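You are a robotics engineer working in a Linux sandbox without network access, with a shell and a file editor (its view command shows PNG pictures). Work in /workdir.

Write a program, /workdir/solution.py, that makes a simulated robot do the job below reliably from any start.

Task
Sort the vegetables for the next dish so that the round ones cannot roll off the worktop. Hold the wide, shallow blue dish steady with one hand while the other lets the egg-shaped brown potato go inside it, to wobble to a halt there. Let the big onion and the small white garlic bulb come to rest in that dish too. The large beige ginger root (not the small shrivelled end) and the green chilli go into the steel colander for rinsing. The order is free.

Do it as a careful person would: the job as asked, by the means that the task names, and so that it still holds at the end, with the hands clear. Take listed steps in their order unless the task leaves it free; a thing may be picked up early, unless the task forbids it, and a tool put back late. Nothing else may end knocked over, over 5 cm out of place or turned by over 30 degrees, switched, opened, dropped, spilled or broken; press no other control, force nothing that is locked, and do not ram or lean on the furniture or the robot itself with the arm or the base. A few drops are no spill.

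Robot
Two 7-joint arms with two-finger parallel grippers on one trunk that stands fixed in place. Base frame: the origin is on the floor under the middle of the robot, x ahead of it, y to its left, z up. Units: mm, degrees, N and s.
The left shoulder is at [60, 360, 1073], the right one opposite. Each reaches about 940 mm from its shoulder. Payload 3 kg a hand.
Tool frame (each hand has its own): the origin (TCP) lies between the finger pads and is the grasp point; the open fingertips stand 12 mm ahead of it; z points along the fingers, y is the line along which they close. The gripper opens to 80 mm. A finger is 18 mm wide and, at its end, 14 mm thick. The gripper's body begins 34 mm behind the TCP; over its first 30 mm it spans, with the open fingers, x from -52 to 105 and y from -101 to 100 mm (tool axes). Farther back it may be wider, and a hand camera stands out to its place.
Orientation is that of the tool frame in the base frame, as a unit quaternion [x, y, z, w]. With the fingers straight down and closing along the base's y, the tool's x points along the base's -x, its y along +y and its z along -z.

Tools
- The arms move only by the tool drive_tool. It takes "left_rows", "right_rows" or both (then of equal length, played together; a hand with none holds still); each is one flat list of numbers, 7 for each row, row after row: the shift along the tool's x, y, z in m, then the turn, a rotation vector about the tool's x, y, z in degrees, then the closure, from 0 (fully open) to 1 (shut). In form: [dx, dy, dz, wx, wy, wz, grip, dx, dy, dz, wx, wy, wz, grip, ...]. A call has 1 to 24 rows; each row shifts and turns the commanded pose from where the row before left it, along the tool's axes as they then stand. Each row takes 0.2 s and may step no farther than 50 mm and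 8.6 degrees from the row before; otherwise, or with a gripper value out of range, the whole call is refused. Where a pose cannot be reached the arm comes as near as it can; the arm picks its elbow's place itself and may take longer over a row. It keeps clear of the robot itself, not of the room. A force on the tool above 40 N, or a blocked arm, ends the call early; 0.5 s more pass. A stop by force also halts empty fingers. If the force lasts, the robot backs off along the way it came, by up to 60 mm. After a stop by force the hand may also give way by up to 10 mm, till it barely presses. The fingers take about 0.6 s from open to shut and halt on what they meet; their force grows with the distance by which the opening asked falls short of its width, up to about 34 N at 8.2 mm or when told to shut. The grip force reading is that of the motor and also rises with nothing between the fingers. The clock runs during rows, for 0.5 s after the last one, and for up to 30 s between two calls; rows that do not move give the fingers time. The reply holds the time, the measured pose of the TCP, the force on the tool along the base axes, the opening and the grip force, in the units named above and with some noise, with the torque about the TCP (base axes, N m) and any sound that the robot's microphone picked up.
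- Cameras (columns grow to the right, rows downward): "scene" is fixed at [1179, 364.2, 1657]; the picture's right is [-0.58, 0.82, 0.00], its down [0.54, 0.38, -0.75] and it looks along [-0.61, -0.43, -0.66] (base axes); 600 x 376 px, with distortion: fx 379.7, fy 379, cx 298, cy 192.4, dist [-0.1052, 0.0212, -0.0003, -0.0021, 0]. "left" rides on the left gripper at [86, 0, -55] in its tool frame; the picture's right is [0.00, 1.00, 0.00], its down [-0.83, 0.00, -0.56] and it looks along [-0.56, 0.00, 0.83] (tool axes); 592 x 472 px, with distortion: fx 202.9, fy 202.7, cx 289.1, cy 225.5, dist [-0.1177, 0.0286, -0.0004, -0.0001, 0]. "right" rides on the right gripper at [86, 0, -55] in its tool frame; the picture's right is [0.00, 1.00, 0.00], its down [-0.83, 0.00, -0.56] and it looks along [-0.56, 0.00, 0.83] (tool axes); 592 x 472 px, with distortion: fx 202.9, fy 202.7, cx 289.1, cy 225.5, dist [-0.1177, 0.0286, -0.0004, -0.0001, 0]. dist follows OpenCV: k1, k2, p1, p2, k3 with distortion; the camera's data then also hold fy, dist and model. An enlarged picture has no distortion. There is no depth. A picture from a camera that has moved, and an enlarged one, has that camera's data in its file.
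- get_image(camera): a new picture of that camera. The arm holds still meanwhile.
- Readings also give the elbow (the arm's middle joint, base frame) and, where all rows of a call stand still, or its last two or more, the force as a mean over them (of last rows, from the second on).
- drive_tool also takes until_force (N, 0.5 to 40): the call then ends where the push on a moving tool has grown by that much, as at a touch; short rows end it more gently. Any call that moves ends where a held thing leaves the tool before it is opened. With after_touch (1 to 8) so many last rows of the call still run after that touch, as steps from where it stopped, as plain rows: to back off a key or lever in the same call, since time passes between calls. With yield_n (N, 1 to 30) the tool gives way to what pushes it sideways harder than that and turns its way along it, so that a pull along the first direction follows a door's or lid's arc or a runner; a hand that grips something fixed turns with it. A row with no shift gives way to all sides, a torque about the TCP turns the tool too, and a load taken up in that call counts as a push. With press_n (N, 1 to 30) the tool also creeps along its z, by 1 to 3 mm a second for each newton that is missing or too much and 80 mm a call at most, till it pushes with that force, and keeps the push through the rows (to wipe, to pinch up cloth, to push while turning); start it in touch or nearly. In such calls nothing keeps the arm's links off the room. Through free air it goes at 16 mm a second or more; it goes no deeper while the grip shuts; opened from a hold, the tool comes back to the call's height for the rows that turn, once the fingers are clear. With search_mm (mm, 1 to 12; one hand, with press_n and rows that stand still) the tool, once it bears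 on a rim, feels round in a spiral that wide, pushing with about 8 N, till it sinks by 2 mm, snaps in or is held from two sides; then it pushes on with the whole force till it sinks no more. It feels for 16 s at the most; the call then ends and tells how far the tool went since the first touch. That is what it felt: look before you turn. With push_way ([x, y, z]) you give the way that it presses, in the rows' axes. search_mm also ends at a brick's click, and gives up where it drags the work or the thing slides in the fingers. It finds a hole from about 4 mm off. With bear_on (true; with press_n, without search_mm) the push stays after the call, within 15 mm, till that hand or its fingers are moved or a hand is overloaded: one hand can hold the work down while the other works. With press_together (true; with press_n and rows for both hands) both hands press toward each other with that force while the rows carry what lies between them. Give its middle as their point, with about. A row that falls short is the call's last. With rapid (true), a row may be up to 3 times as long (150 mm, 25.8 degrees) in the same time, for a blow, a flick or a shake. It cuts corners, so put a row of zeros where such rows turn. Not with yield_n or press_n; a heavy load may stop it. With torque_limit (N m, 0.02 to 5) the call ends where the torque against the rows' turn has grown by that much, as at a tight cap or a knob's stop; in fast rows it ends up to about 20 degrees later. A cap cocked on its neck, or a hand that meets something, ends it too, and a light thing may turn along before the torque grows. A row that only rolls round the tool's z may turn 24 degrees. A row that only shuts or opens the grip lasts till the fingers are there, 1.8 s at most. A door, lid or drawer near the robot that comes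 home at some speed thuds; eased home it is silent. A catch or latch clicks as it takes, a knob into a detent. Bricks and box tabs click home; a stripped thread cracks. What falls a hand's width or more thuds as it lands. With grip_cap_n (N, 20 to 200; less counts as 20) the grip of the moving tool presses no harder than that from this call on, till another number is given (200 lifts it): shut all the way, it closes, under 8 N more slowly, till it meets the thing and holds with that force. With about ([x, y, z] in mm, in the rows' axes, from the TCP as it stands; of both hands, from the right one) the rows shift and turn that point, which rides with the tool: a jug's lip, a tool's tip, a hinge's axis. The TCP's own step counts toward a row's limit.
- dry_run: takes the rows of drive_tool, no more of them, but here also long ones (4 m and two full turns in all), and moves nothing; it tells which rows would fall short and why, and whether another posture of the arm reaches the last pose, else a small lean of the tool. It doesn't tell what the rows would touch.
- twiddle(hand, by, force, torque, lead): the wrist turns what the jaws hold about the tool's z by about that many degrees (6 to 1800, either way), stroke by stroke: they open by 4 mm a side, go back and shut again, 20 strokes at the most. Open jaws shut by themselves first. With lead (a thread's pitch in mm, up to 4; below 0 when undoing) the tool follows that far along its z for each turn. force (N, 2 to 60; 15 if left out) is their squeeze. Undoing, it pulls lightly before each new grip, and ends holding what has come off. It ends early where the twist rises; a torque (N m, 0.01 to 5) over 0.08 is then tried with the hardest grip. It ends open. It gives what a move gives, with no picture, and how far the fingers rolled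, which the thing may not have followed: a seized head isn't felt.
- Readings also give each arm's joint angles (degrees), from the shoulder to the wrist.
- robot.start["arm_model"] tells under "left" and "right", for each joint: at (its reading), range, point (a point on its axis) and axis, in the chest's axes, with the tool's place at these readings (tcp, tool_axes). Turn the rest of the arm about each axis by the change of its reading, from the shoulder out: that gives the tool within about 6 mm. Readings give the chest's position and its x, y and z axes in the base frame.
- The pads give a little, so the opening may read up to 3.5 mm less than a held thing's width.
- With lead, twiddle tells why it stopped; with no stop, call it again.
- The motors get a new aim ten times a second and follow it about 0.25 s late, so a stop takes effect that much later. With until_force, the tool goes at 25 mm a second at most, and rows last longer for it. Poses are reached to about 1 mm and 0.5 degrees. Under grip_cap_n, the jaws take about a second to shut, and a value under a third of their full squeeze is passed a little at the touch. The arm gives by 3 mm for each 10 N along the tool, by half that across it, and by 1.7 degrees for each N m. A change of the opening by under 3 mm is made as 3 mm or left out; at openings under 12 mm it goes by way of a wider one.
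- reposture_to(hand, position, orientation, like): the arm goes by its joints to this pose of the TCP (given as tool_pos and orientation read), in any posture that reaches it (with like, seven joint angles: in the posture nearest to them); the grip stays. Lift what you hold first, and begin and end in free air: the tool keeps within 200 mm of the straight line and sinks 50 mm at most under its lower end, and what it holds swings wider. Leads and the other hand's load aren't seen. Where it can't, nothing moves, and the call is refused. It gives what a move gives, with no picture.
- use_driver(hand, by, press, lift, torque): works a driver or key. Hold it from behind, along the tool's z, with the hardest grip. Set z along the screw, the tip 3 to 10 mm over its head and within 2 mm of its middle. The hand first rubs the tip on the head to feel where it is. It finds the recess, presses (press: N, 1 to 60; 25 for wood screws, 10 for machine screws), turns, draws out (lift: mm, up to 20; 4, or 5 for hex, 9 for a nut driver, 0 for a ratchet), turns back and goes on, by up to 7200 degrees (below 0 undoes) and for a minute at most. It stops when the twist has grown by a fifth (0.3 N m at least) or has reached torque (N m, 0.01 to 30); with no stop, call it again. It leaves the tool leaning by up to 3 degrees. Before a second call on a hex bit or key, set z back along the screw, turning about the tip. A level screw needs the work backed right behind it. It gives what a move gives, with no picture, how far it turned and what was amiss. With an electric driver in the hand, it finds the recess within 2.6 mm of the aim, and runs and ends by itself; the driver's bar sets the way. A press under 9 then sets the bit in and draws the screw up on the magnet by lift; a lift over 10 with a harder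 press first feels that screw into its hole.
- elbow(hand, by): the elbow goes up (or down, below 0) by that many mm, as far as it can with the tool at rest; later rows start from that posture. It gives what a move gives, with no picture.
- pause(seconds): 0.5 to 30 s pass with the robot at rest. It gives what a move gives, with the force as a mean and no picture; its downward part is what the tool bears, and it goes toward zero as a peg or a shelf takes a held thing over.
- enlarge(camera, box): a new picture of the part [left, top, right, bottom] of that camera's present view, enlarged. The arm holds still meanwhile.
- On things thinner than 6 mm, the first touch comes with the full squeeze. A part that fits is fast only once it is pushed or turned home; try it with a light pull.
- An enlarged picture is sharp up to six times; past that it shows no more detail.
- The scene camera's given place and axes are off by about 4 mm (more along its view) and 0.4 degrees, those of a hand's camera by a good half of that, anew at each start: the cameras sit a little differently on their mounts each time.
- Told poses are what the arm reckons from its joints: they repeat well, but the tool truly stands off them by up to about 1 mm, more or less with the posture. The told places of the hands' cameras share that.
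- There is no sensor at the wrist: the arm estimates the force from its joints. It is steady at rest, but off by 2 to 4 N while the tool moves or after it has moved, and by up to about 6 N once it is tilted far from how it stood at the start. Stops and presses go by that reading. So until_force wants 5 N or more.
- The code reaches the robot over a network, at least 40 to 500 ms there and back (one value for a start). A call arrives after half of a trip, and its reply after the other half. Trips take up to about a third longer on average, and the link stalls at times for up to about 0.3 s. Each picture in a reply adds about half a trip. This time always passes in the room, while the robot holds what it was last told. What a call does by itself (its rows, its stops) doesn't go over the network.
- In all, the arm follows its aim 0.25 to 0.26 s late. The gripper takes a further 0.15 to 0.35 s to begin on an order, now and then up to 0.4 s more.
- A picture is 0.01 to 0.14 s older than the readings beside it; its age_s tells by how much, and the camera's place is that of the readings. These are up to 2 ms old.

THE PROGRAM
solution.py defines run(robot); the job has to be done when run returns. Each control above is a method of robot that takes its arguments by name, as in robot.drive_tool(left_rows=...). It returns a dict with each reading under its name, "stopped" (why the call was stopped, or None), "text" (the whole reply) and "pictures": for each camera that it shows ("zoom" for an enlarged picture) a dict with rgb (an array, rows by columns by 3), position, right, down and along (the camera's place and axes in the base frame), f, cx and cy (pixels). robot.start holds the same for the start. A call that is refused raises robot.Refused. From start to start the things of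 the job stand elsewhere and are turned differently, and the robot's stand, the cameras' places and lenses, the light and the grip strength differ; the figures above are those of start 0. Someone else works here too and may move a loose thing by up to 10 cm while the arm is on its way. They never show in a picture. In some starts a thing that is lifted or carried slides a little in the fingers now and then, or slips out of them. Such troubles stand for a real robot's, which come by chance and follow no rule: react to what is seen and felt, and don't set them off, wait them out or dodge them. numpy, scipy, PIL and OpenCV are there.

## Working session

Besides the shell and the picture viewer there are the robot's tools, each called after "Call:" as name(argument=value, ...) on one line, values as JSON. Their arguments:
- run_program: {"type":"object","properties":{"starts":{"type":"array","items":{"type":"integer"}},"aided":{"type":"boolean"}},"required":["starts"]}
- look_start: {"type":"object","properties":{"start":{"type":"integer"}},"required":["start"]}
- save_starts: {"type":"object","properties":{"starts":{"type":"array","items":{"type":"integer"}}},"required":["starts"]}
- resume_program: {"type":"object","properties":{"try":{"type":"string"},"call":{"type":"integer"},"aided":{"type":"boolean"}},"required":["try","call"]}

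Start 0 reads:
t: 0.0
left_tool_pos: [506.1, 155.9, 1252.3]
left_orientation: [0.0, 1.0, 0.0, 0.0]
left_ft_force: [0.0, 0.0, 0.0]
left_moment: [0.0, 0.0, 0.0]
left_width: 80.0
left_grip_force: 0.1
left_joint angles: [16.8, -12.2, 6.8, 105.4, 1.5, 86.7, 23.4]
left_elbow: [70.1, 347.0, 1399.1]
right_tool_pos: [444.8, -194.0, 1298.9]
right_orientation: [0.001, 1.0, 0.0, 0.0]
right_ft_force: [0.0, 0.0, 0.0]
right_moment: [0.0, 0.0, 0.0]
right_width: 80.0
right_grip_force: 0.0
right_joint angles: [13.1, -23.0, 7.7, 108.7, 3.1, 94.1, 20.5]
right_elbow: [10.1, -359.9, 1396.1]
chest position: [-0.0, -0.0, 1073.0]
chest axes: [[1.0, -0.0002, 0.0], [0.0002, 1.0, 0.0], [0.0, 0.0, 1.0]]
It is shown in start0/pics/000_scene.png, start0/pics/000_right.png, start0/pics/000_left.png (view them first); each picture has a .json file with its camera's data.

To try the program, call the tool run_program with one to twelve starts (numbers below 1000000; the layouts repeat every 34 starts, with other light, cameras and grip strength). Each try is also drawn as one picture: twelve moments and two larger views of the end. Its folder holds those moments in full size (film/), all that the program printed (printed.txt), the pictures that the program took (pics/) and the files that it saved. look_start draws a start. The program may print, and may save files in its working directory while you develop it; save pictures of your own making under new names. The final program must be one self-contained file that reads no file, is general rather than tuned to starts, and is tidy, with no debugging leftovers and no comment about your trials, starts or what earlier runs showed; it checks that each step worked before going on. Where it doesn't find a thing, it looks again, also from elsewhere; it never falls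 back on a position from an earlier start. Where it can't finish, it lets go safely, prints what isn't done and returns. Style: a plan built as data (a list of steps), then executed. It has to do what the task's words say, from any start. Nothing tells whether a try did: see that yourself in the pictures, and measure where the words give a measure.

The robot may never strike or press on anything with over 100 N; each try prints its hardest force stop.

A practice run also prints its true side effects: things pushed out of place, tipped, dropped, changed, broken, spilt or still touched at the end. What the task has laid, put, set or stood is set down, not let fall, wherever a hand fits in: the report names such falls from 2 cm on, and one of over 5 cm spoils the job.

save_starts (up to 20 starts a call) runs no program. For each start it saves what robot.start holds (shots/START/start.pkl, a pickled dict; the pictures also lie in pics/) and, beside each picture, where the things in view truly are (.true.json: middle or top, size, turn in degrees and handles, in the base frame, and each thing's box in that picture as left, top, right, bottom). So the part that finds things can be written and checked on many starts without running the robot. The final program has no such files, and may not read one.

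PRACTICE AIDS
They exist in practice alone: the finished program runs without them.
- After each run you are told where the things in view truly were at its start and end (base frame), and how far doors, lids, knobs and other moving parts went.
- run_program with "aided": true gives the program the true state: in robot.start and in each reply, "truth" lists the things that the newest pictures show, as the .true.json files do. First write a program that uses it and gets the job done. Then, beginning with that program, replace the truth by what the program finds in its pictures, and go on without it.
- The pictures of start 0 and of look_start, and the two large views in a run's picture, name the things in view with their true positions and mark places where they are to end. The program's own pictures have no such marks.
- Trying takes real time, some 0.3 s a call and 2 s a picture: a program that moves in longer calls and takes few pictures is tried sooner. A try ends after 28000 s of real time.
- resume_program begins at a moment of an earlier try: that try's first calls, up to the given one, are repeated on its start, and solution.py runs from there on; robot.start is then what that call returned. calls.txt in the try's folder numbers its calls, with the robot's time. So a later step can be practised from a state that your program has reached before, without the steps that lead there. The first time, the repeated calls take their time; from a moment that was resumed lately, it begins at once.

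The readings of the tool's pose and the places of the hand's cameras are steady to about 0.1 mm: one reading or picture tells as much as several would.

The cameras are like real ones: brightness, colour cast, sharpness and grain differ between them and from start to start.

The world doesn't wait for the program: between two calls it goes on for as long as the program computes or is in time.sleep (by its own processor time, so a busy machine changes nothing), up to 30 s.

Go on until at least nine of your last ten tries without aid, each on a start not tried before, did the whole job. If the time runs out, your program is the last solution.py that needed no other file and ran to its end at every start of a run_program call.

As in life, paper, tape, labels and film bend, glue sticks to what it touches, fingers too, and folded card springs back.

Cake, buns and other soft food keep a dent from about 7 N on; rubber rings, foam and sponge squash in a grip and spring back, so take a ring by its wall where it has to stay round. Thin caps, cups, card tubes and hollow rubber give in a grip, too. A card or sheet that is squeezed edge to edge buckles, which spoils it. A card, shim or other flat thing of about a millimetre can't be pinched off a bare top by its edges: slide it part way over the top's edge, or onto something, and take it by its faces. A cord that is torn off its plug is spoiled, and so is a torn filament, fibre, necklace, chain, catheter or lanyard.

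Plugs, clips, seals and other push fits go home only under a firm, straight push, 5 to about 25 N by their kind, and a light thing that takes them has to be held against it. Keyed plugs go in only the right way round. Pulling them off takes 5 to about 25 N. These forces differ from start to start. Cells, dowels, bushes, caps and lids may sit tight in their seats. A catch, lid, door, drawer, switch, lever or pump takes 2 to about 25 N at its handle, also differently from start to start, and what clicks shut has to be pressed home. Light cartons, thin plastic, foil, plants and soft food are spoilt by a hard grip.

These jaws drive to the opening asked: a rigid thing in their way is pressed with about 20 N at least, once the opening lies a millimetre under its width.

```bash
cd /workdir; ls -laR . | head -50; cat start0/pics/*.json; nproc; free -g; python3 -c "import numpy, scipy, cv2, PIL; print(numpy.__version__, scipy.__version__, cv2.__version__, PIL.__version__)"; pip list 2>/dev/null
```

```text
.:
total 16
drwxr-xr-x  4 agent agent 4096 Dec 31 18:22 .
drwxr-xr-x 22 root  root  4096 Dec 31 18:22 ..
drwxr-xr-x  2 agent agent 4096 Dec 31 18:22 pics
drwxr-xr-x  3 agent agent 4096 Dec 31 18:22 start0

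./pics:
total 8
drwxr-xr-x 2 agent agent 4096 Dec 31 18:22 .
drwxr-xr-x 4 agent agent 4096 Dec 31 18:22 ..

./start0:
total 12
drwxr-xr-x 3 agent agent 4096 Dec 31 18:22 .
drwxr-xr-x 4 agent agent 4096 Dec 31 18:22 ..
drwxr-xr-x 2 agent agent 4096 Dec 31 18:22 pics

./start0/pics:
total 1020
drwxr-xr-x 2 agent agent   4096 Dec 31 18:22 .
drwxr-xr-x 3 agent agent   4096 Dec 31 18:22 ..
-rw-r--r-- 1 agent agent    273 Jan  1  1970 000_left.json
-rw-r--r-- 1 agent agent 313410 Jan  1  1970 000_left.png
-rw-r--r-- 1 agent agent    275 Jan  1  1970 000_right.json
-rw-r--r-- 1 agent agent 408748 Jan  1  1970 000_right.png
-rw-r--r-- 1 agent agent    277 Jan  1  1970 000_scene.json
-rw-r--r-- 1 agent agent 298959 Jan  1  1970 000_scene.png
{"position": [419.9, 155.7, 1307.3], "right": [0.0004, 1.0, 0.0005], "down": [0.8279, -0.0007, 0.5609], "along": [0.5609, 0.0001, -0.8279], "f": 202.9, "cx": 289.1, "cy": 225.5, "fy": 202.7, "dist": [-0.1177, 0.0286, -0.0004, -0.0001, 0], "model": "radial", "age_s": 0.043}{"position": [359.1, -193.4, 1353.0], "right": [0.0028, 1.0, 0.0008], "down": [0.8273, -0.0027, 0.5617], "along": [0.5617, -0.0009, -0.8273], "f": 202.9, "cx": 289.1, "cy": 225.5, "fy": 202.7, "dist": [-0.1177, 0.0286, -0.0004, -0.0001, 0], "model": "radial", "age_s": 0.041}{"position": [1179.0, 364.2, 1657.0], "right": [-0.5775, 0.8164, 0.0], "down": [0.5417, 0.3832, -0.7481], "along": [-0.6108, -0.4321, -0.6636], "f": 379.7, "cx": 298.0, "cy": 192.4, "fy": 379.0, "dist": [-0.1052, 0.0212, -0.0003, -0.0021, 0], "model": "radial", "age_s": 0.025}2
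               total        used        free      shared  buff/cache   available
Mem:               3           0           3           0           0           3
Swap:              0           0           0
2.3.5 1.16.1 4.12.0 12.3.0
```

View /workdir/start0/pics/000_scene.png

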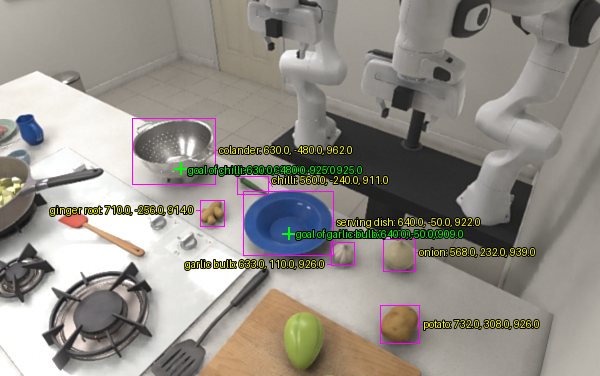

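View /workdir/start0/pics/000_left.png

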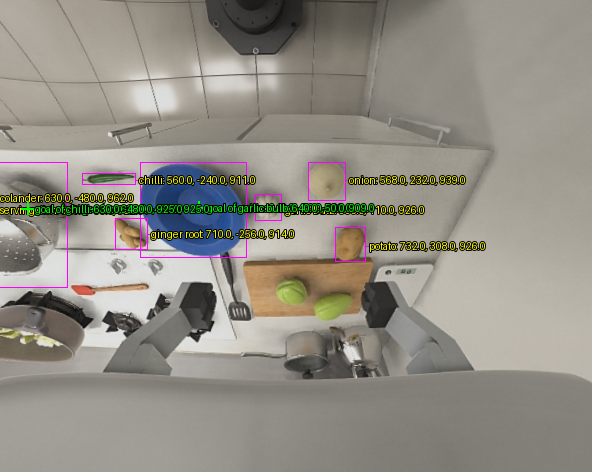

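View /workdir/start0/pics/000_right.png

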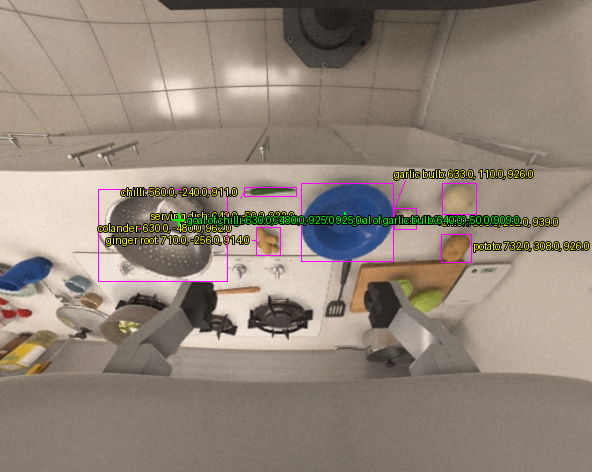

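Call:
save_starts(starts=[0,1,2,3,4,5,6,7,8,9,10,11,12,13,14,15,16,17,18,19])

```text
shots/0: start.pkl, pics/000_scene.true.json, pics/000_right.true.json, pics/000_left.true.json
shots/1: start.pkl, pics/000_scene.true.json, pics/000_right.true.json, pics/000_left.true.json
shots/2: start.pkl, pics/000_scene.true.json, pics/000_right.true.json, pics/000_left.true.json
shots/3: start.pkl, pics/000_scene.true.json, pics/000_right.true.json, pics/000_left.true.json
shots/4: start.pkl, pics/000_scene.true.json, pics/000_right.true.json, pics/000_left.true.json
shots/5: start.pkl, pics/000_scene.true.json, pics/000_right.true.json, pics/000_left.true.json
shots/6: start.pkl, pics/000_scene.true.json, pics/000_right.true.json, pics/000_left.true.json
shots/7: start.pkl, pics/000_scene.true.json, pics/000_right.true.json, pics/000_left.true.json
shots/8: start.pkl, pics/000_scene.true.json, pics/000_right.true.json, pics/000_left.true.json
shots/9: start.pkl, pics/000_scene.true.json, pics/000_right.true.json, pics/000_left.true.json
shots/10: start.pkl, pics/000_scene.true.json, pics/000_right.true.json, pics/000_left.true.json
shots/11: start.pkl, pics/000_scene.true.json, pics/000_right.true.json, pics/000_left.true.json
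shots/12: start.pkl, pics/000_scene.true.json, pics/000_right.true.json, pics/000_left.true.json
shots/13: start.pkl, pics/000_scene.true.json, pics/000_right.true.json, pics/000_left.true.json
shots/14: start.pkl, pics/000_scene.true.json, pics/000_right.true.json, pics/000_left.true.json
shots/15: start.pkl, pics/000_scene.true.json, pics/000_right.true.json, pics/000_left.true.json
shots/16: start.pkl, pics/000_scene.true.json, pics/000_right.true.json, pics/000_left.true.json
shots/17: start.pkl, pics/000_scene.true.json, pics/000_right.true.json, pics/000_left.true.json
shots/18: start.pkl, pics/000_scene.true.json, pics/000_right.true.json, pics/000_left.true.json
shots/19: start.pkl, pics/000_scene.true.json, pics/000_right.true.json, pics/000_left.true.json
```

```bash
cd /workdir; ls; ls -R shots | head -30
```

```text
pics
shots
start0
shots:
0
1
10
11
12
13
14
15
16
17
18
19
2
3
4
5
6
7
8
9

shots/0:
pics
start.pkl

shots/0/pics:
000_left.json
000_left.png
000_left.true.json
```

```bash
cd /workdir; cat shots/0/pics/000_scene.true.json; echo; cat shots/0/pics/000_left.true.json; echo; python3 -c "
import pickle
s=pickle.load(open('shots/0/start.pkl','rb'))
for k,v in s.items():
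    if k=='pictures':
        for c,p in v.items(): print(c,{a:(b if a!='rgb' else (b.shape,b.dtype)) for a,b in p.items()})
    else: print(k,repr(v))
"
```

```text
{"time_s": 0.0, "things": [{"name": "potato", "centre": [732.0, 308.0, 926.0], "size": [91.0, 66.0, 53.0], "yaw": -3.0, "tilt": 0, "foot_top_z": [900.0, 953.0], "box": [380, 305, 419, 343]}, {"name": "serving dish", "centre": [640.0, -50.0, 922.0], "size": [230.0, 226.0, 45.0], "yaw": -90.0, "tilt": 0, "foot_top_z": [900.0, 945.0], "box": [243, 191, 333, 255]}, {"name": "onion", "centre": [568.0, 232.0, 939.0], "size": [74.0, 74.0, 78.0], "yaw": -20.0, "tilt": 0, "foot_top_z": [900.0, 978.0], "box": [383, 239, 415, 271]}, {"name": "garlic bulb", "centre": [633.0, 110.0, 926.0], "size": [56.0, 56.0, 51.0], "yaw": -78.0, "tilt": 0, "foot_top_z": [900.0, 951.0], "box": [331, 242, 354, 265]}, {"name": "ginger root", "centre": [710.0, -256.0, 914.0], "size": [93.0, 66.0, 28.0], "yaw": 15.0, "tilt": 0, "foot_top_z": [900.0, 928.0], "box": [200, 200, 224, 226]}, {"name": "colander", "centre": [630.0, -480.0, 962.0], "size": [300.0, 236.0, 125.0], "yaw": -90.0, "tilt": 0, "foot_top_z": [900.0, 1025.0], "handles": [[630.0, -627.0, 1021.0], [630.0, -333.0, 1021.0]], "box": [132, 118, 215, 184]}, {"name": "chilli", "centre": [560.0, -240.0, 911.0], "size": [124.0, 19.0, 22.0], "yaw": -90.0, "tilt": 0, "foot_top_z": [900.0, 922.0], "box": [237, 176, 268, 194]}]}
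{"time_s": 0.0, "things": [{"name": "potato", "centre": [732.0, 308.0, 926.0], "size": [91.0, 66.0, 53.0], "yaw": -3.0, "tilt": 0, "foot_top_z": [900.0, 953.0], "box": [335, 227, 365, 261]}, {"name": "serving dish", "centre": [640.0, -50.0, 922.0], "size": [230.0, 226.0, 45.0], "yaw": -90.0, "tilt": 0, "foot_top_z": [900.0, 945.0], "box": [140, 162, 246, 257]}, {"name": "onion", "centre": [568.0, 232.0, 939.0], "size": [74.0, 74.0, 78.0], "yaw": -20.0, "tilt": 0, "foot_top_z": [900.0, 978.0], "box": [308, 162, 345, 200]}, {"name": "garlic bulb", "centre": [633.0, 110.0, 926.0], "size": [56.0, 56.0, 51.0], "yaw": -78.0, "tilt": 0, "foot_top_z": [900.0, 951.0], "box": [255, 194, 281, 220]}, {"name": "ginger root", "centre": [710.0, -256.0, 914.0], "size": [93.0, 66.0, 28.0], "yaw": 15.0, "tilt": 0, "foot_top_z": [900.0, 928.0], "box": [115, 218, 147, 249]}, {"name": "colander", "centre": [630.0, -480.0, 962.0], "size": [300.0, 236.0, 125.0], "yaw": -90.0, "tilt": 0, "foot_top_z": [900.0, 1025.0], "handles": [[630.0, -627.0, 1021.0], [630.0, -333.0, 1021.0]], "box": [-184, 162, 67, 287]}, {"name": "chilli", "centre": [560.0, -240.0, 911.0], "size": [124.0, 19.0, 22.0], "yaw": -90.0, "tilt": 0, "foot_top_z": [900.0, 922.0], "box": [82, 173, 135, 184]}]}
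stopped None
text 't: 0.0\nleft_tool_pos: [506.1, 155.9, 1252.3]\nleft_orientation: [0.0, 1.0, 0.0, 0.0]\nleft_ft_force: [0.0, 0.0, 0.0]\nleft_moment: [0.0, 0.0, 0.0]\nleft_width: 80.0\nleft_grip_force: 0.1\nleft_joint angles: [16.8, -12.2, 6.8, 105.4, 1.5, 86.7, 23.4]\nleft_elbow: [70.1, 347.0, 1399.1]\nright_tool_pos: [444.8, -194.0, 1298.9]\nright_orientation: [0.001, 1.0, 0.0, 0.0]\nright_ft_force: [0.0, 0.0, 0.0]\nright_moment: [0.0, 0.0, 0.0]\nright_width: 80.0\nright_grip_force: 0.0\nright_joint angles: [13.1, -23.0, 7.7, 108.7, 3.1, 94.1, 20.5]\nright_elbow: [10.1, -359.9, 1396.1]\nchest position: [-0.0, -0.0, 1073.0]\nchest axes: [[1.0, -0.0002, 0.0], [0.0002, 1.0, 0.0], [0.0, 0.0, 1.0]]'
t 0.0
left_tool_pos [506.1, 155.9, 1252.3]
left_orientation [0.0, 1.0, 0.0, 0.0]
left_ft_force [0.0, 0.0, 0.0]
left_moment [0.0, 0.0, 0.0]
left_width 80.0
left_grip_force 0.1
left_joint angles [16.8, -12.2, 6.8, 105.4, 1.5, 86.7, 23.4]
left_elbow [70.1, 347.0, 1399.1]
right_tool_pos [444.8, -194.0, 1298.9]
right_orientation [0.001, 1.0, 0.0, 0.0]
right_ft_force [0.0, 0.0, 0.0]
right_moment [0.0, 0.0, 0.0]
right_width 80.0
right_grip_force 0.0
right_joint angles [13.1, -23.0, 7.7, 108.7, 3.1, 94.1, 20.5]
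right_elbow [10.1, -359.9, 1396.1]
chest position [-0.0, -0.0, 1073.0]
chest axes [[1.0, -0.0002, 0.0], [0.0002, 1.0, 0.0], [0.0, 0.0, 1.0]]
scene {'position': array([1179. ,  364.2, 1657. ]), 'right': array([-0.5775,  0.8164,  0.    ]), 'down': array([ 0.5417,  0.3832, -0.7481]), 'along': array([-0.6108, -0.4321, -0.6636]), 'f': 379.7, 'cx': 298.0, 'cy': 192.4, 'fy': 379.0, 'dist': array([-0.1052,  0.0212, -0.0003, -0.0021,  0.    ]), 'model': 'radial', 'age_s': 0.025, 'rgb': ((376, 600, 3), dtype('uint8'))}
right {'position': array([ 359.1, -193.4, 1353. ]), 'right': array([2.8e-03, 1.0e+00, 8.0e-04]), 'down': array([ 0.8273, -0.0027,  0.5617]), 'along': array([ 0.5617, -0.0009, -0.8273]), 'f': 202.9, 'cx': 289.1, 'cy': 225.5, 'fy': 202.7, 'dist': array([-1.177e-01,  2.860e-02, -4.000e-04, -1.000e-04,  0.000e+00]), 'model': 'radial', 'age_s': 0.041, 'rgb': ((472, 592, 3), dtype('uint8'))}
left {'position': array([ 419.9,  155.7, 1307.3]), 'right': array([4.e-04, 1.e+00, 5.e-04]), 'down': array([ 8.279e-01, -7.000e-04,  5.609e-01]), 'along': array([ 5.609e-01,  1.000e-04, -8.279e-01]), 'f': 202.9, 'cx': 289.1, 'cy': 225.5, 'fy': 202.7, 'dist': array([-1.177e-01,  2.860e-02, -4.000e-04, -1.000e-04,  0.000e+00]), 'model': 'radial', 'age_s': 0.043, 'rgb': ((472, 592, 3), dtype('uint8'))}
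arm_model {'left': {'at': [16.79, -12.2, 6.81, 105.43, 1.45, 86.71, 23.39], 'range': [[-164.0, 164.0], [-99.0, 99.0], [-164.0, 164.0], [6.0, 174.0], [-164.0, 164.0], [-33.0, 179.0], [-209.0, 119.0]], 'point': [[60.0, 360.0, 0.0], [60.0, 360.0, 0.0], [-3.9, 379.3, 308.9], [69.9, 346.8, 326.2], [425.4, 191.0, 386.3], [425.4, 191.0, 386.3], [506.1, 156.1, 279.3]], 'axis': [[0.0, 0.0, -1.0], [0.2888, 0.9574, 0.0], [0.2023, -0.061, -0.9774], [0.3978, 0.9172, 0.0251], [-0.9165, 0.3959, 0.0578], [0.3965, 0.918, -0.0002], [0.0005, 0.0, 1.0]], 'slides': [False, False, False, False, False, False, False], 'tcp': [506.1, 156.1, 179.3], 'tool_axes': [[-1.0, -0.0006, 0.0005], [-0.0006, 1.0, 0.0], [-0.0005, 0.0, -1.0]]}, 'right': {'at': [13.07, -23.04, 7.73, 108.67, 3.06, 94.15, 20.48], 'range': [[-164.0, 164.0], [-99.0, 99.0], [-164.0, 164.0], [6.0, 174.0], [-164.0, 164.0], [-33.0, 179.0], [-209.0, 119.0]], 'point': [[60.0, -360.0, 0.0], [60.0, -360.0, 0.0], [-60.5, -388.0, 290.8], [10.3, -360.1, 322.8], [362.1, -224.6, 432.9], [362.1, -224.6, 432.9], [444.6, -193.9, 325.9]], 'axis': [[0.0, 0.0, 1.0], [-0.2261, 0.9741, 0.0], [-0.3812, -0.0885, 0.9202], [-0.3446, 0.9373, -0.0526], [0.9348, 0.3477, 0.0728], [-0.3487, 0.9372, 0.0006], [0.0002, 0.0007, -1.0]], 'slides': [False, False, False, False, False, False, False], 'tcp': [444.6, -193.8, 225.9], 'tool_axes': [[-1.0, 0.0013, -0.0002], [0.0013, 1.0, 0.0007], [0.0002, 0.0007, -1.0]]}}
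```

```bash
cd /workdir; mkdir -p dev view; python3 -c "
import json,pickle
for i in range(20):
    s=pickle.load(open(f'shots/{i}/start.pkl','rb'))
    print(i, s['left_tool_pos'], s['right_tool_pos'], s['pictures']['scene']['position'], s['pictures']['scene']['f'], s['pictures']['left']['f'],s['pictures']['right']['f'])
    t=json.load(open(f'shots/{i}/pics/000_scene.true.json'))
    print('   ',json.dumps(t)[:1800])
" | cut -c1-1500 | head -16
python3 -c "
from PIL import Image
for k in range(2):
    W=Image.new('RGB',(1800,376*4))
    for j in range(12):
        i=k*12+j
        if i>=20: break
        W.paste(Image.open(f'/workdir/shots/{i}/pics/000_scene.png'),((j%3)*600,(j//3)*376))
    W.save(f'/workdir/view/scenes{k}.png')
"
```

```text
0 [506.1, 155.9, 1252.3] [444.8, -194.0, 1298.9] [1179.   364.2 1657. ] 379.7 202.9 202.9
    {"time_s": 0.0, "things": [{"name": "potato", "centre": [732.0, 308.0, 926.0], "size": [91.0, 66.0, 53.0], "yaw": -3.0, "tilt": 0, "foot_top_z": [900.0, 953.0], "box": [380, 305, 419, 343]}, {"name": "serving dish", "centre": [640.0, -50.0, 922.0], "size": [230.0, 226.0, 45.0], "yaw": -90.0, "tilt": 0, "foot_top_z": [900.0, 945.0], "box": [243, 191, 333, 255]}, {"name": "onion", "centre": [568.0, 232.0, 939.0], "size": [74.0, 74.0, 78.0], "yaw": -20.0, "tilt": 0, "foot_top_z": [900.0, 978.0], "box": [383, 239, 415, 271]}, {"name": "garlic bulb", "centre": [633.0, 110.0, 926.0], "size": [56.0, 56.0, 51.0], "yaw": -78.0, "tilt": 0, "foot_top_z": [900.0, 951.0], "box": [331, 242, 354, 265]}, {"name": "ginger root", "centre": [710.0, -256.0, 914.0], "size": [93.0, 66.0, 28.0], "yaw": 15.0, "tilt": 0, "foot_top_z": [900.0, 928.0], "box": [200, 200, 224, 226]}, {"name": "colander", "centre": [630.0, -480.0, 962.0], "size": [300.0, 236.0, 125.0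], "yaw": -90.0, "tilt": 0, "foot_top_z": [900.0, 1025.0], "handles": [[630.0, -627.0, 1021.0], [630.0, -333.0, 1021.0]], "box": [132, 118, 215, 184]}, {"name": "chilli", "centre": [560.0, -240.0, 911.0], "size": [124.0, 19.0, 22.0], "yaw": -90.0, "tilt": 0, "foot_top_z": [900.0, 922.0], "box": [237, 176, 268, 194]}]}
1 [567.7, 137.2, 1255.4] [613.5, -287.1, 1255.1] [ 358.2 -939.6 1681.9] 423.4 202.9 202.9
    {"time_s": 0.0, "things": [{"name": "potato", "centre": [650.0, 357.0, 926.0], "size": [91.0, 66.0, 53.0], "yaw": -48.0, "tilt": 0, "foot_top_z": [900.0, 953.0], "box": [209, 113, 234, 129]}, {"name": "serving dish", "centre": [690.0, -100.0, 922.0], "size": [230.0, 226.0, 45.0], "yaw": -90.0, "tilt": 0, "foot_top_z": [900.0, 945.0], "box": [239, 164, 323, 217]}, {"name": "onion", "centre": [784.0, 378.0, 939.0], "size": [74.0, 74.0, 78.0], "yaw": 95.0, "tilt": 0, "foot_top_z": [900.0, 978.0], "box": [245, 98, 264, 119]}, {"name": "garlic bulb", "centre": [688.0, 150.0, 926.0], "size": [56.0, 56.0, 51.0], "yaw": 132.0, "tilt": 0, "foot_top_z": [900.0, 951.0], "box": [242, 141, 260, 158]}, {"name": "ginger root", "centre": [780.0, -328.0, 914.0], "size": [93.0, 66.0, 28.0], "yaw": -173.0, "tilt": 1, "foot_top_z": [900.0, 929.0], "box": [331, 232, 363, 245]}, {"name": "colander", "centre": [680.0, -530.0, 962.0], "size": [300.0, 236.0, 125.0], "yaw": -90.0, "tilt": 0, "foot_top_z": [900.0, 1025.0], "handles": [[680.0, -677.0, 1021.0], [680.0, -383.0, 1021.0]], "box": [298, 234, 423, 358]}, {"name": "chilli", "centre": [649.0, -305.0, 911.0], "size": [124.0, 19.0, 22.0], "yaw": -127.0, "tilt": 0, "foot_top_z": [900.0, 922.0], "box": [290, 236, 303, 271]}, {"name": "left burner knob", "centre": [877.0, -280.0, 917.0], "handles": [[877.0, -280.0, 927.0]], "moves": "turns",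 "axis": [0.0, 0.0, 1.0], "pivot": [877.0, -280.0, 906.0], "now": 0.0, "shut_open": [0.0, 170.0], "box": [
2 [603.3, 198.6, 1242.4] [443.1, -197.4, 1335.9] [ 689.8 -815.5 1801.2] 313.5 202.9 202.9
    {"time_s": 0.0, "things": [{"name": "potato", "centre": [604.0, 435.0, 926.0], "size": [91.0, 66.0, 53.0], "yaw": 94.0, "tilt": 0, "foot_top_z": [900.0, 953.0], "box": [319, 102, 333, 119]}, {"name": "serving dish", "centre": [690.0, 0.0, 922.0], "size": [230.0, 226.0, 45.0], "yaw": -90.0, "tilt": 0, "foot_top_z": [900.0, 945.0], "box": [306, 154, 367, 200]}, {"name": "onion", "centre": [773.0, 306.0, 939.0], "size": [74.0, 74.0, 78.0], "yaw": 27.0, "tilt": 0, "foot_top_z": [900.0, 978.0], "box": [352, 123, 370, 138]}, {"name": "garlic bulb", "centre": [589.0, 186.0, 926.0], "size": [56.0, 56.0, 51.0], "yaw": 40.0, "tilt": 0, "foot_top_z": [900.0, 951.0], "box": [309, 140, 323, 152]}, {"name": "ginger root", "centre": [740.0, -200.0, 914.0], "size": [93.0, 66.0, 28.0], "yaw": -90.0, "tilt": 0, "foot_top_z": [900.0, 928.0], "box": [335, 215, 355, 238]}, {"name": "colander", "centre": [680.0, -430.0, 962.0], "size": [300.0, 236.0, 125.0], "yaw": -90.0, "tilt": 0, "foot_top_z": [900.0, 1025.0], "handles": [[680.0, -577.0, 1021.0], [680.0, -283.0, 1021.0]], "box": [277, 224, 366, 328]}, {"name": "chilli", "centre": [620.0, -220.0, 911.0], "size": [124.0, 19.0, 22.0], "yaw": 146.0, "tilt": 0, "foot_top_z": [900.0, 922.0], "box": [295, 216, 317, 233]}, {"name": "whole chayote", "centre": [940.0, 220.0, 952.0], "size": [110.0, 78.0, 60.0], "yaw": -150.0, "tilt": 0, "foot_top_z": [922.0, 982.0], "box": [389, 136, 413, 153]}]}
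3 [592.5, 275.7, 1309.2] [542.6, -223.7, 1321.4] [ 587.2 -993.  1598.2] 358.1 202.9 202.9
    {"time_s": 0.0, "things": [{"name": "potato", "centre": [606.0, 363.0, 926.0], "size": [91.0, 66.0, 53.0], "yaw": 150.0, "tilt": 0, "foot_top_z": [900.0, 953.0], "box": [296, 121, 317, 136]}, {"name": "serving dish", "centre": [640.0, -50.0, 922.0], "size": [230.0, 226.0, 45.0], "yaw": -90.0, "tilt": 0, "foot_top_z": [900.0, 945.0], "box": [283, 162, 355, 203]}, {"name": "onion", "centre": [741.0, 265.0, 939.0], "size": [74.0, 74.0, 78.0], "yaw": 176.0, "tilt": 0, "foot_top_z": [900.0, 978.0], "box": [331, 127, 350, 147]}, {"name": "garlic bulb", "centre": [753.0, 132.0, 926.0], "size": [56.0, 56.0, 51.0], "yaw": 81.0, "tilt": 0, "foot_top_z": [900.0, 951.0], "box": [340, 152, 355, 166]}, {"name": "ginger root", "centre": [717.0, -231.0, 914.0], "size": [93.0, 66.0, 28.0], "yaw": 149.0, "tilt": 0, "foot_top_z": [900.0, 928.0], "box": [331, 216, 364, 234]}, {"name": "colander", "centre": [630.0, -480.0, 962.0], "size": [300.0, 236.0, 125.0], "yaw": -90.0, "tilt": 0, "foot_top_z": [900.0, 1025.0], "handles": [[630.0, -627.0, 1021.0], [630.0, -333.0, 1021.0]], "box": [265, 219, 380, 330]}, {"name": "chilli", "centre": [619.0, -244.0, 911.0], "size": [124.0, 19.0, 22.0], "yaw": -87.0, "tilt": 0, "foot_top_z": [900.0, 922.0], "box": [311, 216, 315, 228]}]}
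4 [567.2, 222.2, 1292.3] [581.4, -324.3, 1292.0] [1359.4  383.  1639. ] 408.7 202.9 202.9
    {"time_s": 0.0, "things": [{"name": "potato", "centre": [678.0, 113.0, 926.0], "size": [91.0, 66.0, 53.0], "yaw": -73.0, "tilt": 0, "foot_top_z": [900.0, 953.0], "box": [337, 251, 374, 279]}, {"name": "serving dish", "centre": [691.0, -86.0, 922.0], "size": [230.0, 226.0, 45.0], "yaw": -178.0, "tilt": 0, "foot_top_z": [900.0, 945.0], "box": [242, 207, 330, 264]}, {"name": "onion", "centre": [704.0, 344.0, 939.0], "size": [74.0, 74.0, 78.0], "yaw": -30.0, "tilt": 0, "foot_top_z": [900.0, 978.0], "box": [426, 293, 461, 328]}, {"name": "garlic bulb", "centre": [823.0, 186.0, 926.0], "size": [56.0, 56.0, 51.0], "yaw": 0.0, "tilt": 0, "foot_top_z": [900.0, 951.0], "box": [342, 307, 369, 333]}, {"name": "ginger root", "centre": [818.0, -310.0, 914.0], "size": [93.0, 66.0, 28.0], "yaw": -58.0, "tilt": 0, "foot_top_z": [900.0, 928.0], "box": [173, 229, 209, 248]}, {"name": "colander", "centre": [697.0, -596.0, 962.0], "size": [300.0, 236.0, 125.0], "yaw": 94.0, "tilt": 0, "foot_top_z": [900.0, 1025.0], "handles": [[686.0, -449.0, 1021.0], [708.0, -743.0, 1021.0]], "box": [108, 137, 190, 199]}, {"name": "chilli", "centre": [665.0, -266.0, 911.0], "size": [124.0, 19.0, 22.0], "yaw": 1.0, "tilt": 0, "foot_top_z": [900.0, 922.0], "box": [226, 205, 253, 226]}]}
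5 [527.6, 268.6, 1318.7] [569.1, -291.6, 1338.1] [ 991.6 -775.3 2259. ] 384.3 202.9 202.9
    {"time_s": 0.0, "things": [{"name": "potato", "centre": [650.0, 251.0, 926.0], "size": [91.0, 66.0, 53.0], "yaw": 6.0, "tilt": 0, "foot_top_z": [900.0, 953.0], "box": [339, 130, 360, 146]}, {"name": "serving dish", "centre": [632.0, -45.0, 922.0], "size": [230.0, 226.0, 45.0], "yaw": 1.0, "tilt": 0, "foot_top_z": [900.0, 945.0], "box": [285, 159, 342, 208]}, {"name": "onion", "centre": [693.0, 393.0, 939.0], "size": [74.0, 74.0, 78.0], "yaw": -21.0, "tilt": 0, "foot_top_z": [900.0, 978.0], "box": [363, 111, 380, 127]}, {"name": "garlic bulb", "centre": [792.0, 310.0, 926.0], "size": [56.0, 56.0, 51.0], "yaw": -97.0, "tilt": 0, "foot_top_z": [900.0, 951.0], "box": [377, 136, 391, 148]}, {"name": "ginger root", "centre": [716.0, -222.0, 914.0], "size": [93.0, 66.0, 28.0], "yaw": 178.0, "tilt": 0, "foot_top_z": [900.0, 928.0], "box": [297, 221, 321, 238]}, {"name": "colander", "centre": [680.0, -480.0, 962.0], "size": [300.0, 236.0, 125.0], "yaw": -90.0, "tilt": 0, "foot_top_z": [900.0, 1025.0], "handles": [[680.0, -627.0, 1021.0], [680.0, -333.0, 1021.0]], "box": [227, 234, 300, 315]}, {"name": "chilli", "centre": [581.0, -239.0, 911.0], "size": [124.0, 19.0, 22.0], "yaw": -81.0, "tilt": 0, "foot_top_z": [900.0, 922.0], "box": [272, 206, 284, 231]}]}
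6 [609.7, 149.3, 1272.5] [547.8, -413.6, 1307.9] [1227.7  312.8 1739.5] 399.2 202.9 202.9
    {"time_s": 0.0, "things": [{"name": "potato", "centre": [731.0, 302.0, 926.0], "size": [91.0, 66.0, 53.0], "yaw": -32.0, "tilt": 0, "foot_top_z": [900.0, 953.0], "box": [392, 313, 433, 347]}, {"name": "serving dish", "centre": [690.0, -100.0, 922.0], "size": [230.0, 226.0, 45.0], "yaw": -90.0, "tilt": 0, "foot_top_z": [900.0, 945.0], "box": [231, 206, 319, 274]}, {"name": "onion", "centre": [721.0, 155.0, 939.0], "size": [74.0, 74.0, 78.0], "yaw": 10.0, "tilt": 0, "foot_top_z": [900.0, 978.0], "box": [341, 279, 373, 311]}, {"name": "garlic bulb", "centre": [592.0, 66.0, 926.0], "size": [56.0, 56.0, 51.0], "yaw": -173.0, "tilt": 0, "foot_top_z": [900.0, 951.0], "box": [337, 237, 359, 257]}, {"name": "ginger root", "centre": [763.0, -320.0, 914.0], "size": [93.0, 66.0, 28.0], "yaw": 10.0, "tilt": 0, "foot_top_z": [900.0, 928.0], "box": [182, 216, 207, 243]}, {"name": "colander", "centre": [680.0, -530.0, 962.0], "size": [300.0, 236.0, 125.0], "yaw": -90.0, "tilt": 0, "foot_top_z": [900.0, 1025.0], "handles": [[680.0, -677.0, 1021.0], [680.0, -383.0, 1021.0]], "box": [114, 133, 199, 201]}, {"name": "chilli", "centre": [625.0, -298.0, 911.0], "size": [124.0, 19.0, 22.0], "yaw": -21.0, "tilt": 0, "foot_top_z": [900.0, 922.0], "box": [215, 195, 251, 212]}]}
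7 [467.9, 127.9, 1250.0] [621.5, -239.4, 1246.4] [1240.1  413.  1673.5] 421.7 202.9 202.9
    {"time_s": 0.0, "things": [{"name": "potato", "centre": [648.0, 157.0, 926.0], "size": [91.0, 66.0, 53.0], "yaw": -45.0, "tilt": 0, "foot_top_z": [900.0, 953.0], "box": [353, 223, 394, 250]}, {"name": "serving dish", "centre": [740.0, -50.0, 922.0], "size": [230.0, 226.0, 45.0], "yaw": -90.0, "tilt": 0, "foot_top_z": [900.0, 945.0], "box": [230, 179, 327, 251]}, {"name": "onion", "centre": [817.0, 336.0, 939.0], "size": [74.0, 74.0, 78.0], "yaw": -3.0, "tilt": 0, "foot_top_z": [900.0, 978.0], "box": [387, 313, 427, 353]}, {"name": "garlic bulb", "centre": [686.0, 291.0, 926.0], "size": [56.0, 56.0, 51.0], "yaw": 70.0, "tilt": 0, "foot_top_z": [900.0, 951.0], "box": [403, 267, 430, 292]}, {"name": "ginger root", "centre": [821.0, -237.0, 914.0], "size": [93.0, 66.0, 28.0], "yaw": 83.0, "tilt": 0, "foot_top_z": [900.0, 928.0], "box": [187, 196, 219, 217]}, {"name": "colander", "centre": [730.0, -480.0, 962.0], "size": [300.0, 236.0, 125.0], "yaw": -90.0, "tilt": 0, "foot_top_z": [900.0, 1025.0], "handles": [[730.0, -627.0, 1021.0], [730.0, -333.0, 1021.0]], "box": [116, 95, 205, 168]}, {"name": "chilli", "centre": [705.0, -243.0, 911.0], "size": [124.0, 19.0, 22.0], "yaw": 49.0, "tilt": 0, "foot_top_z": [900.0, 922.0], "box": [229, 167, 237, 196]}, {"name": "left burner knob", "centre": [927.0, -230.0, 917.0], "handles": [[927.0, -230.0, 927.0]], "moves": "turns", "axis": [0.0, 0.0, 1.0], "pivot": [927.0, -230.0, 906.0], "now": 0.0, "shut_open": [0.0, 170.0], "box": [161, 2Exception ignored on flushing sys.stdout:
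BrokenPipeError: [Errno 32] Broken pipe
```

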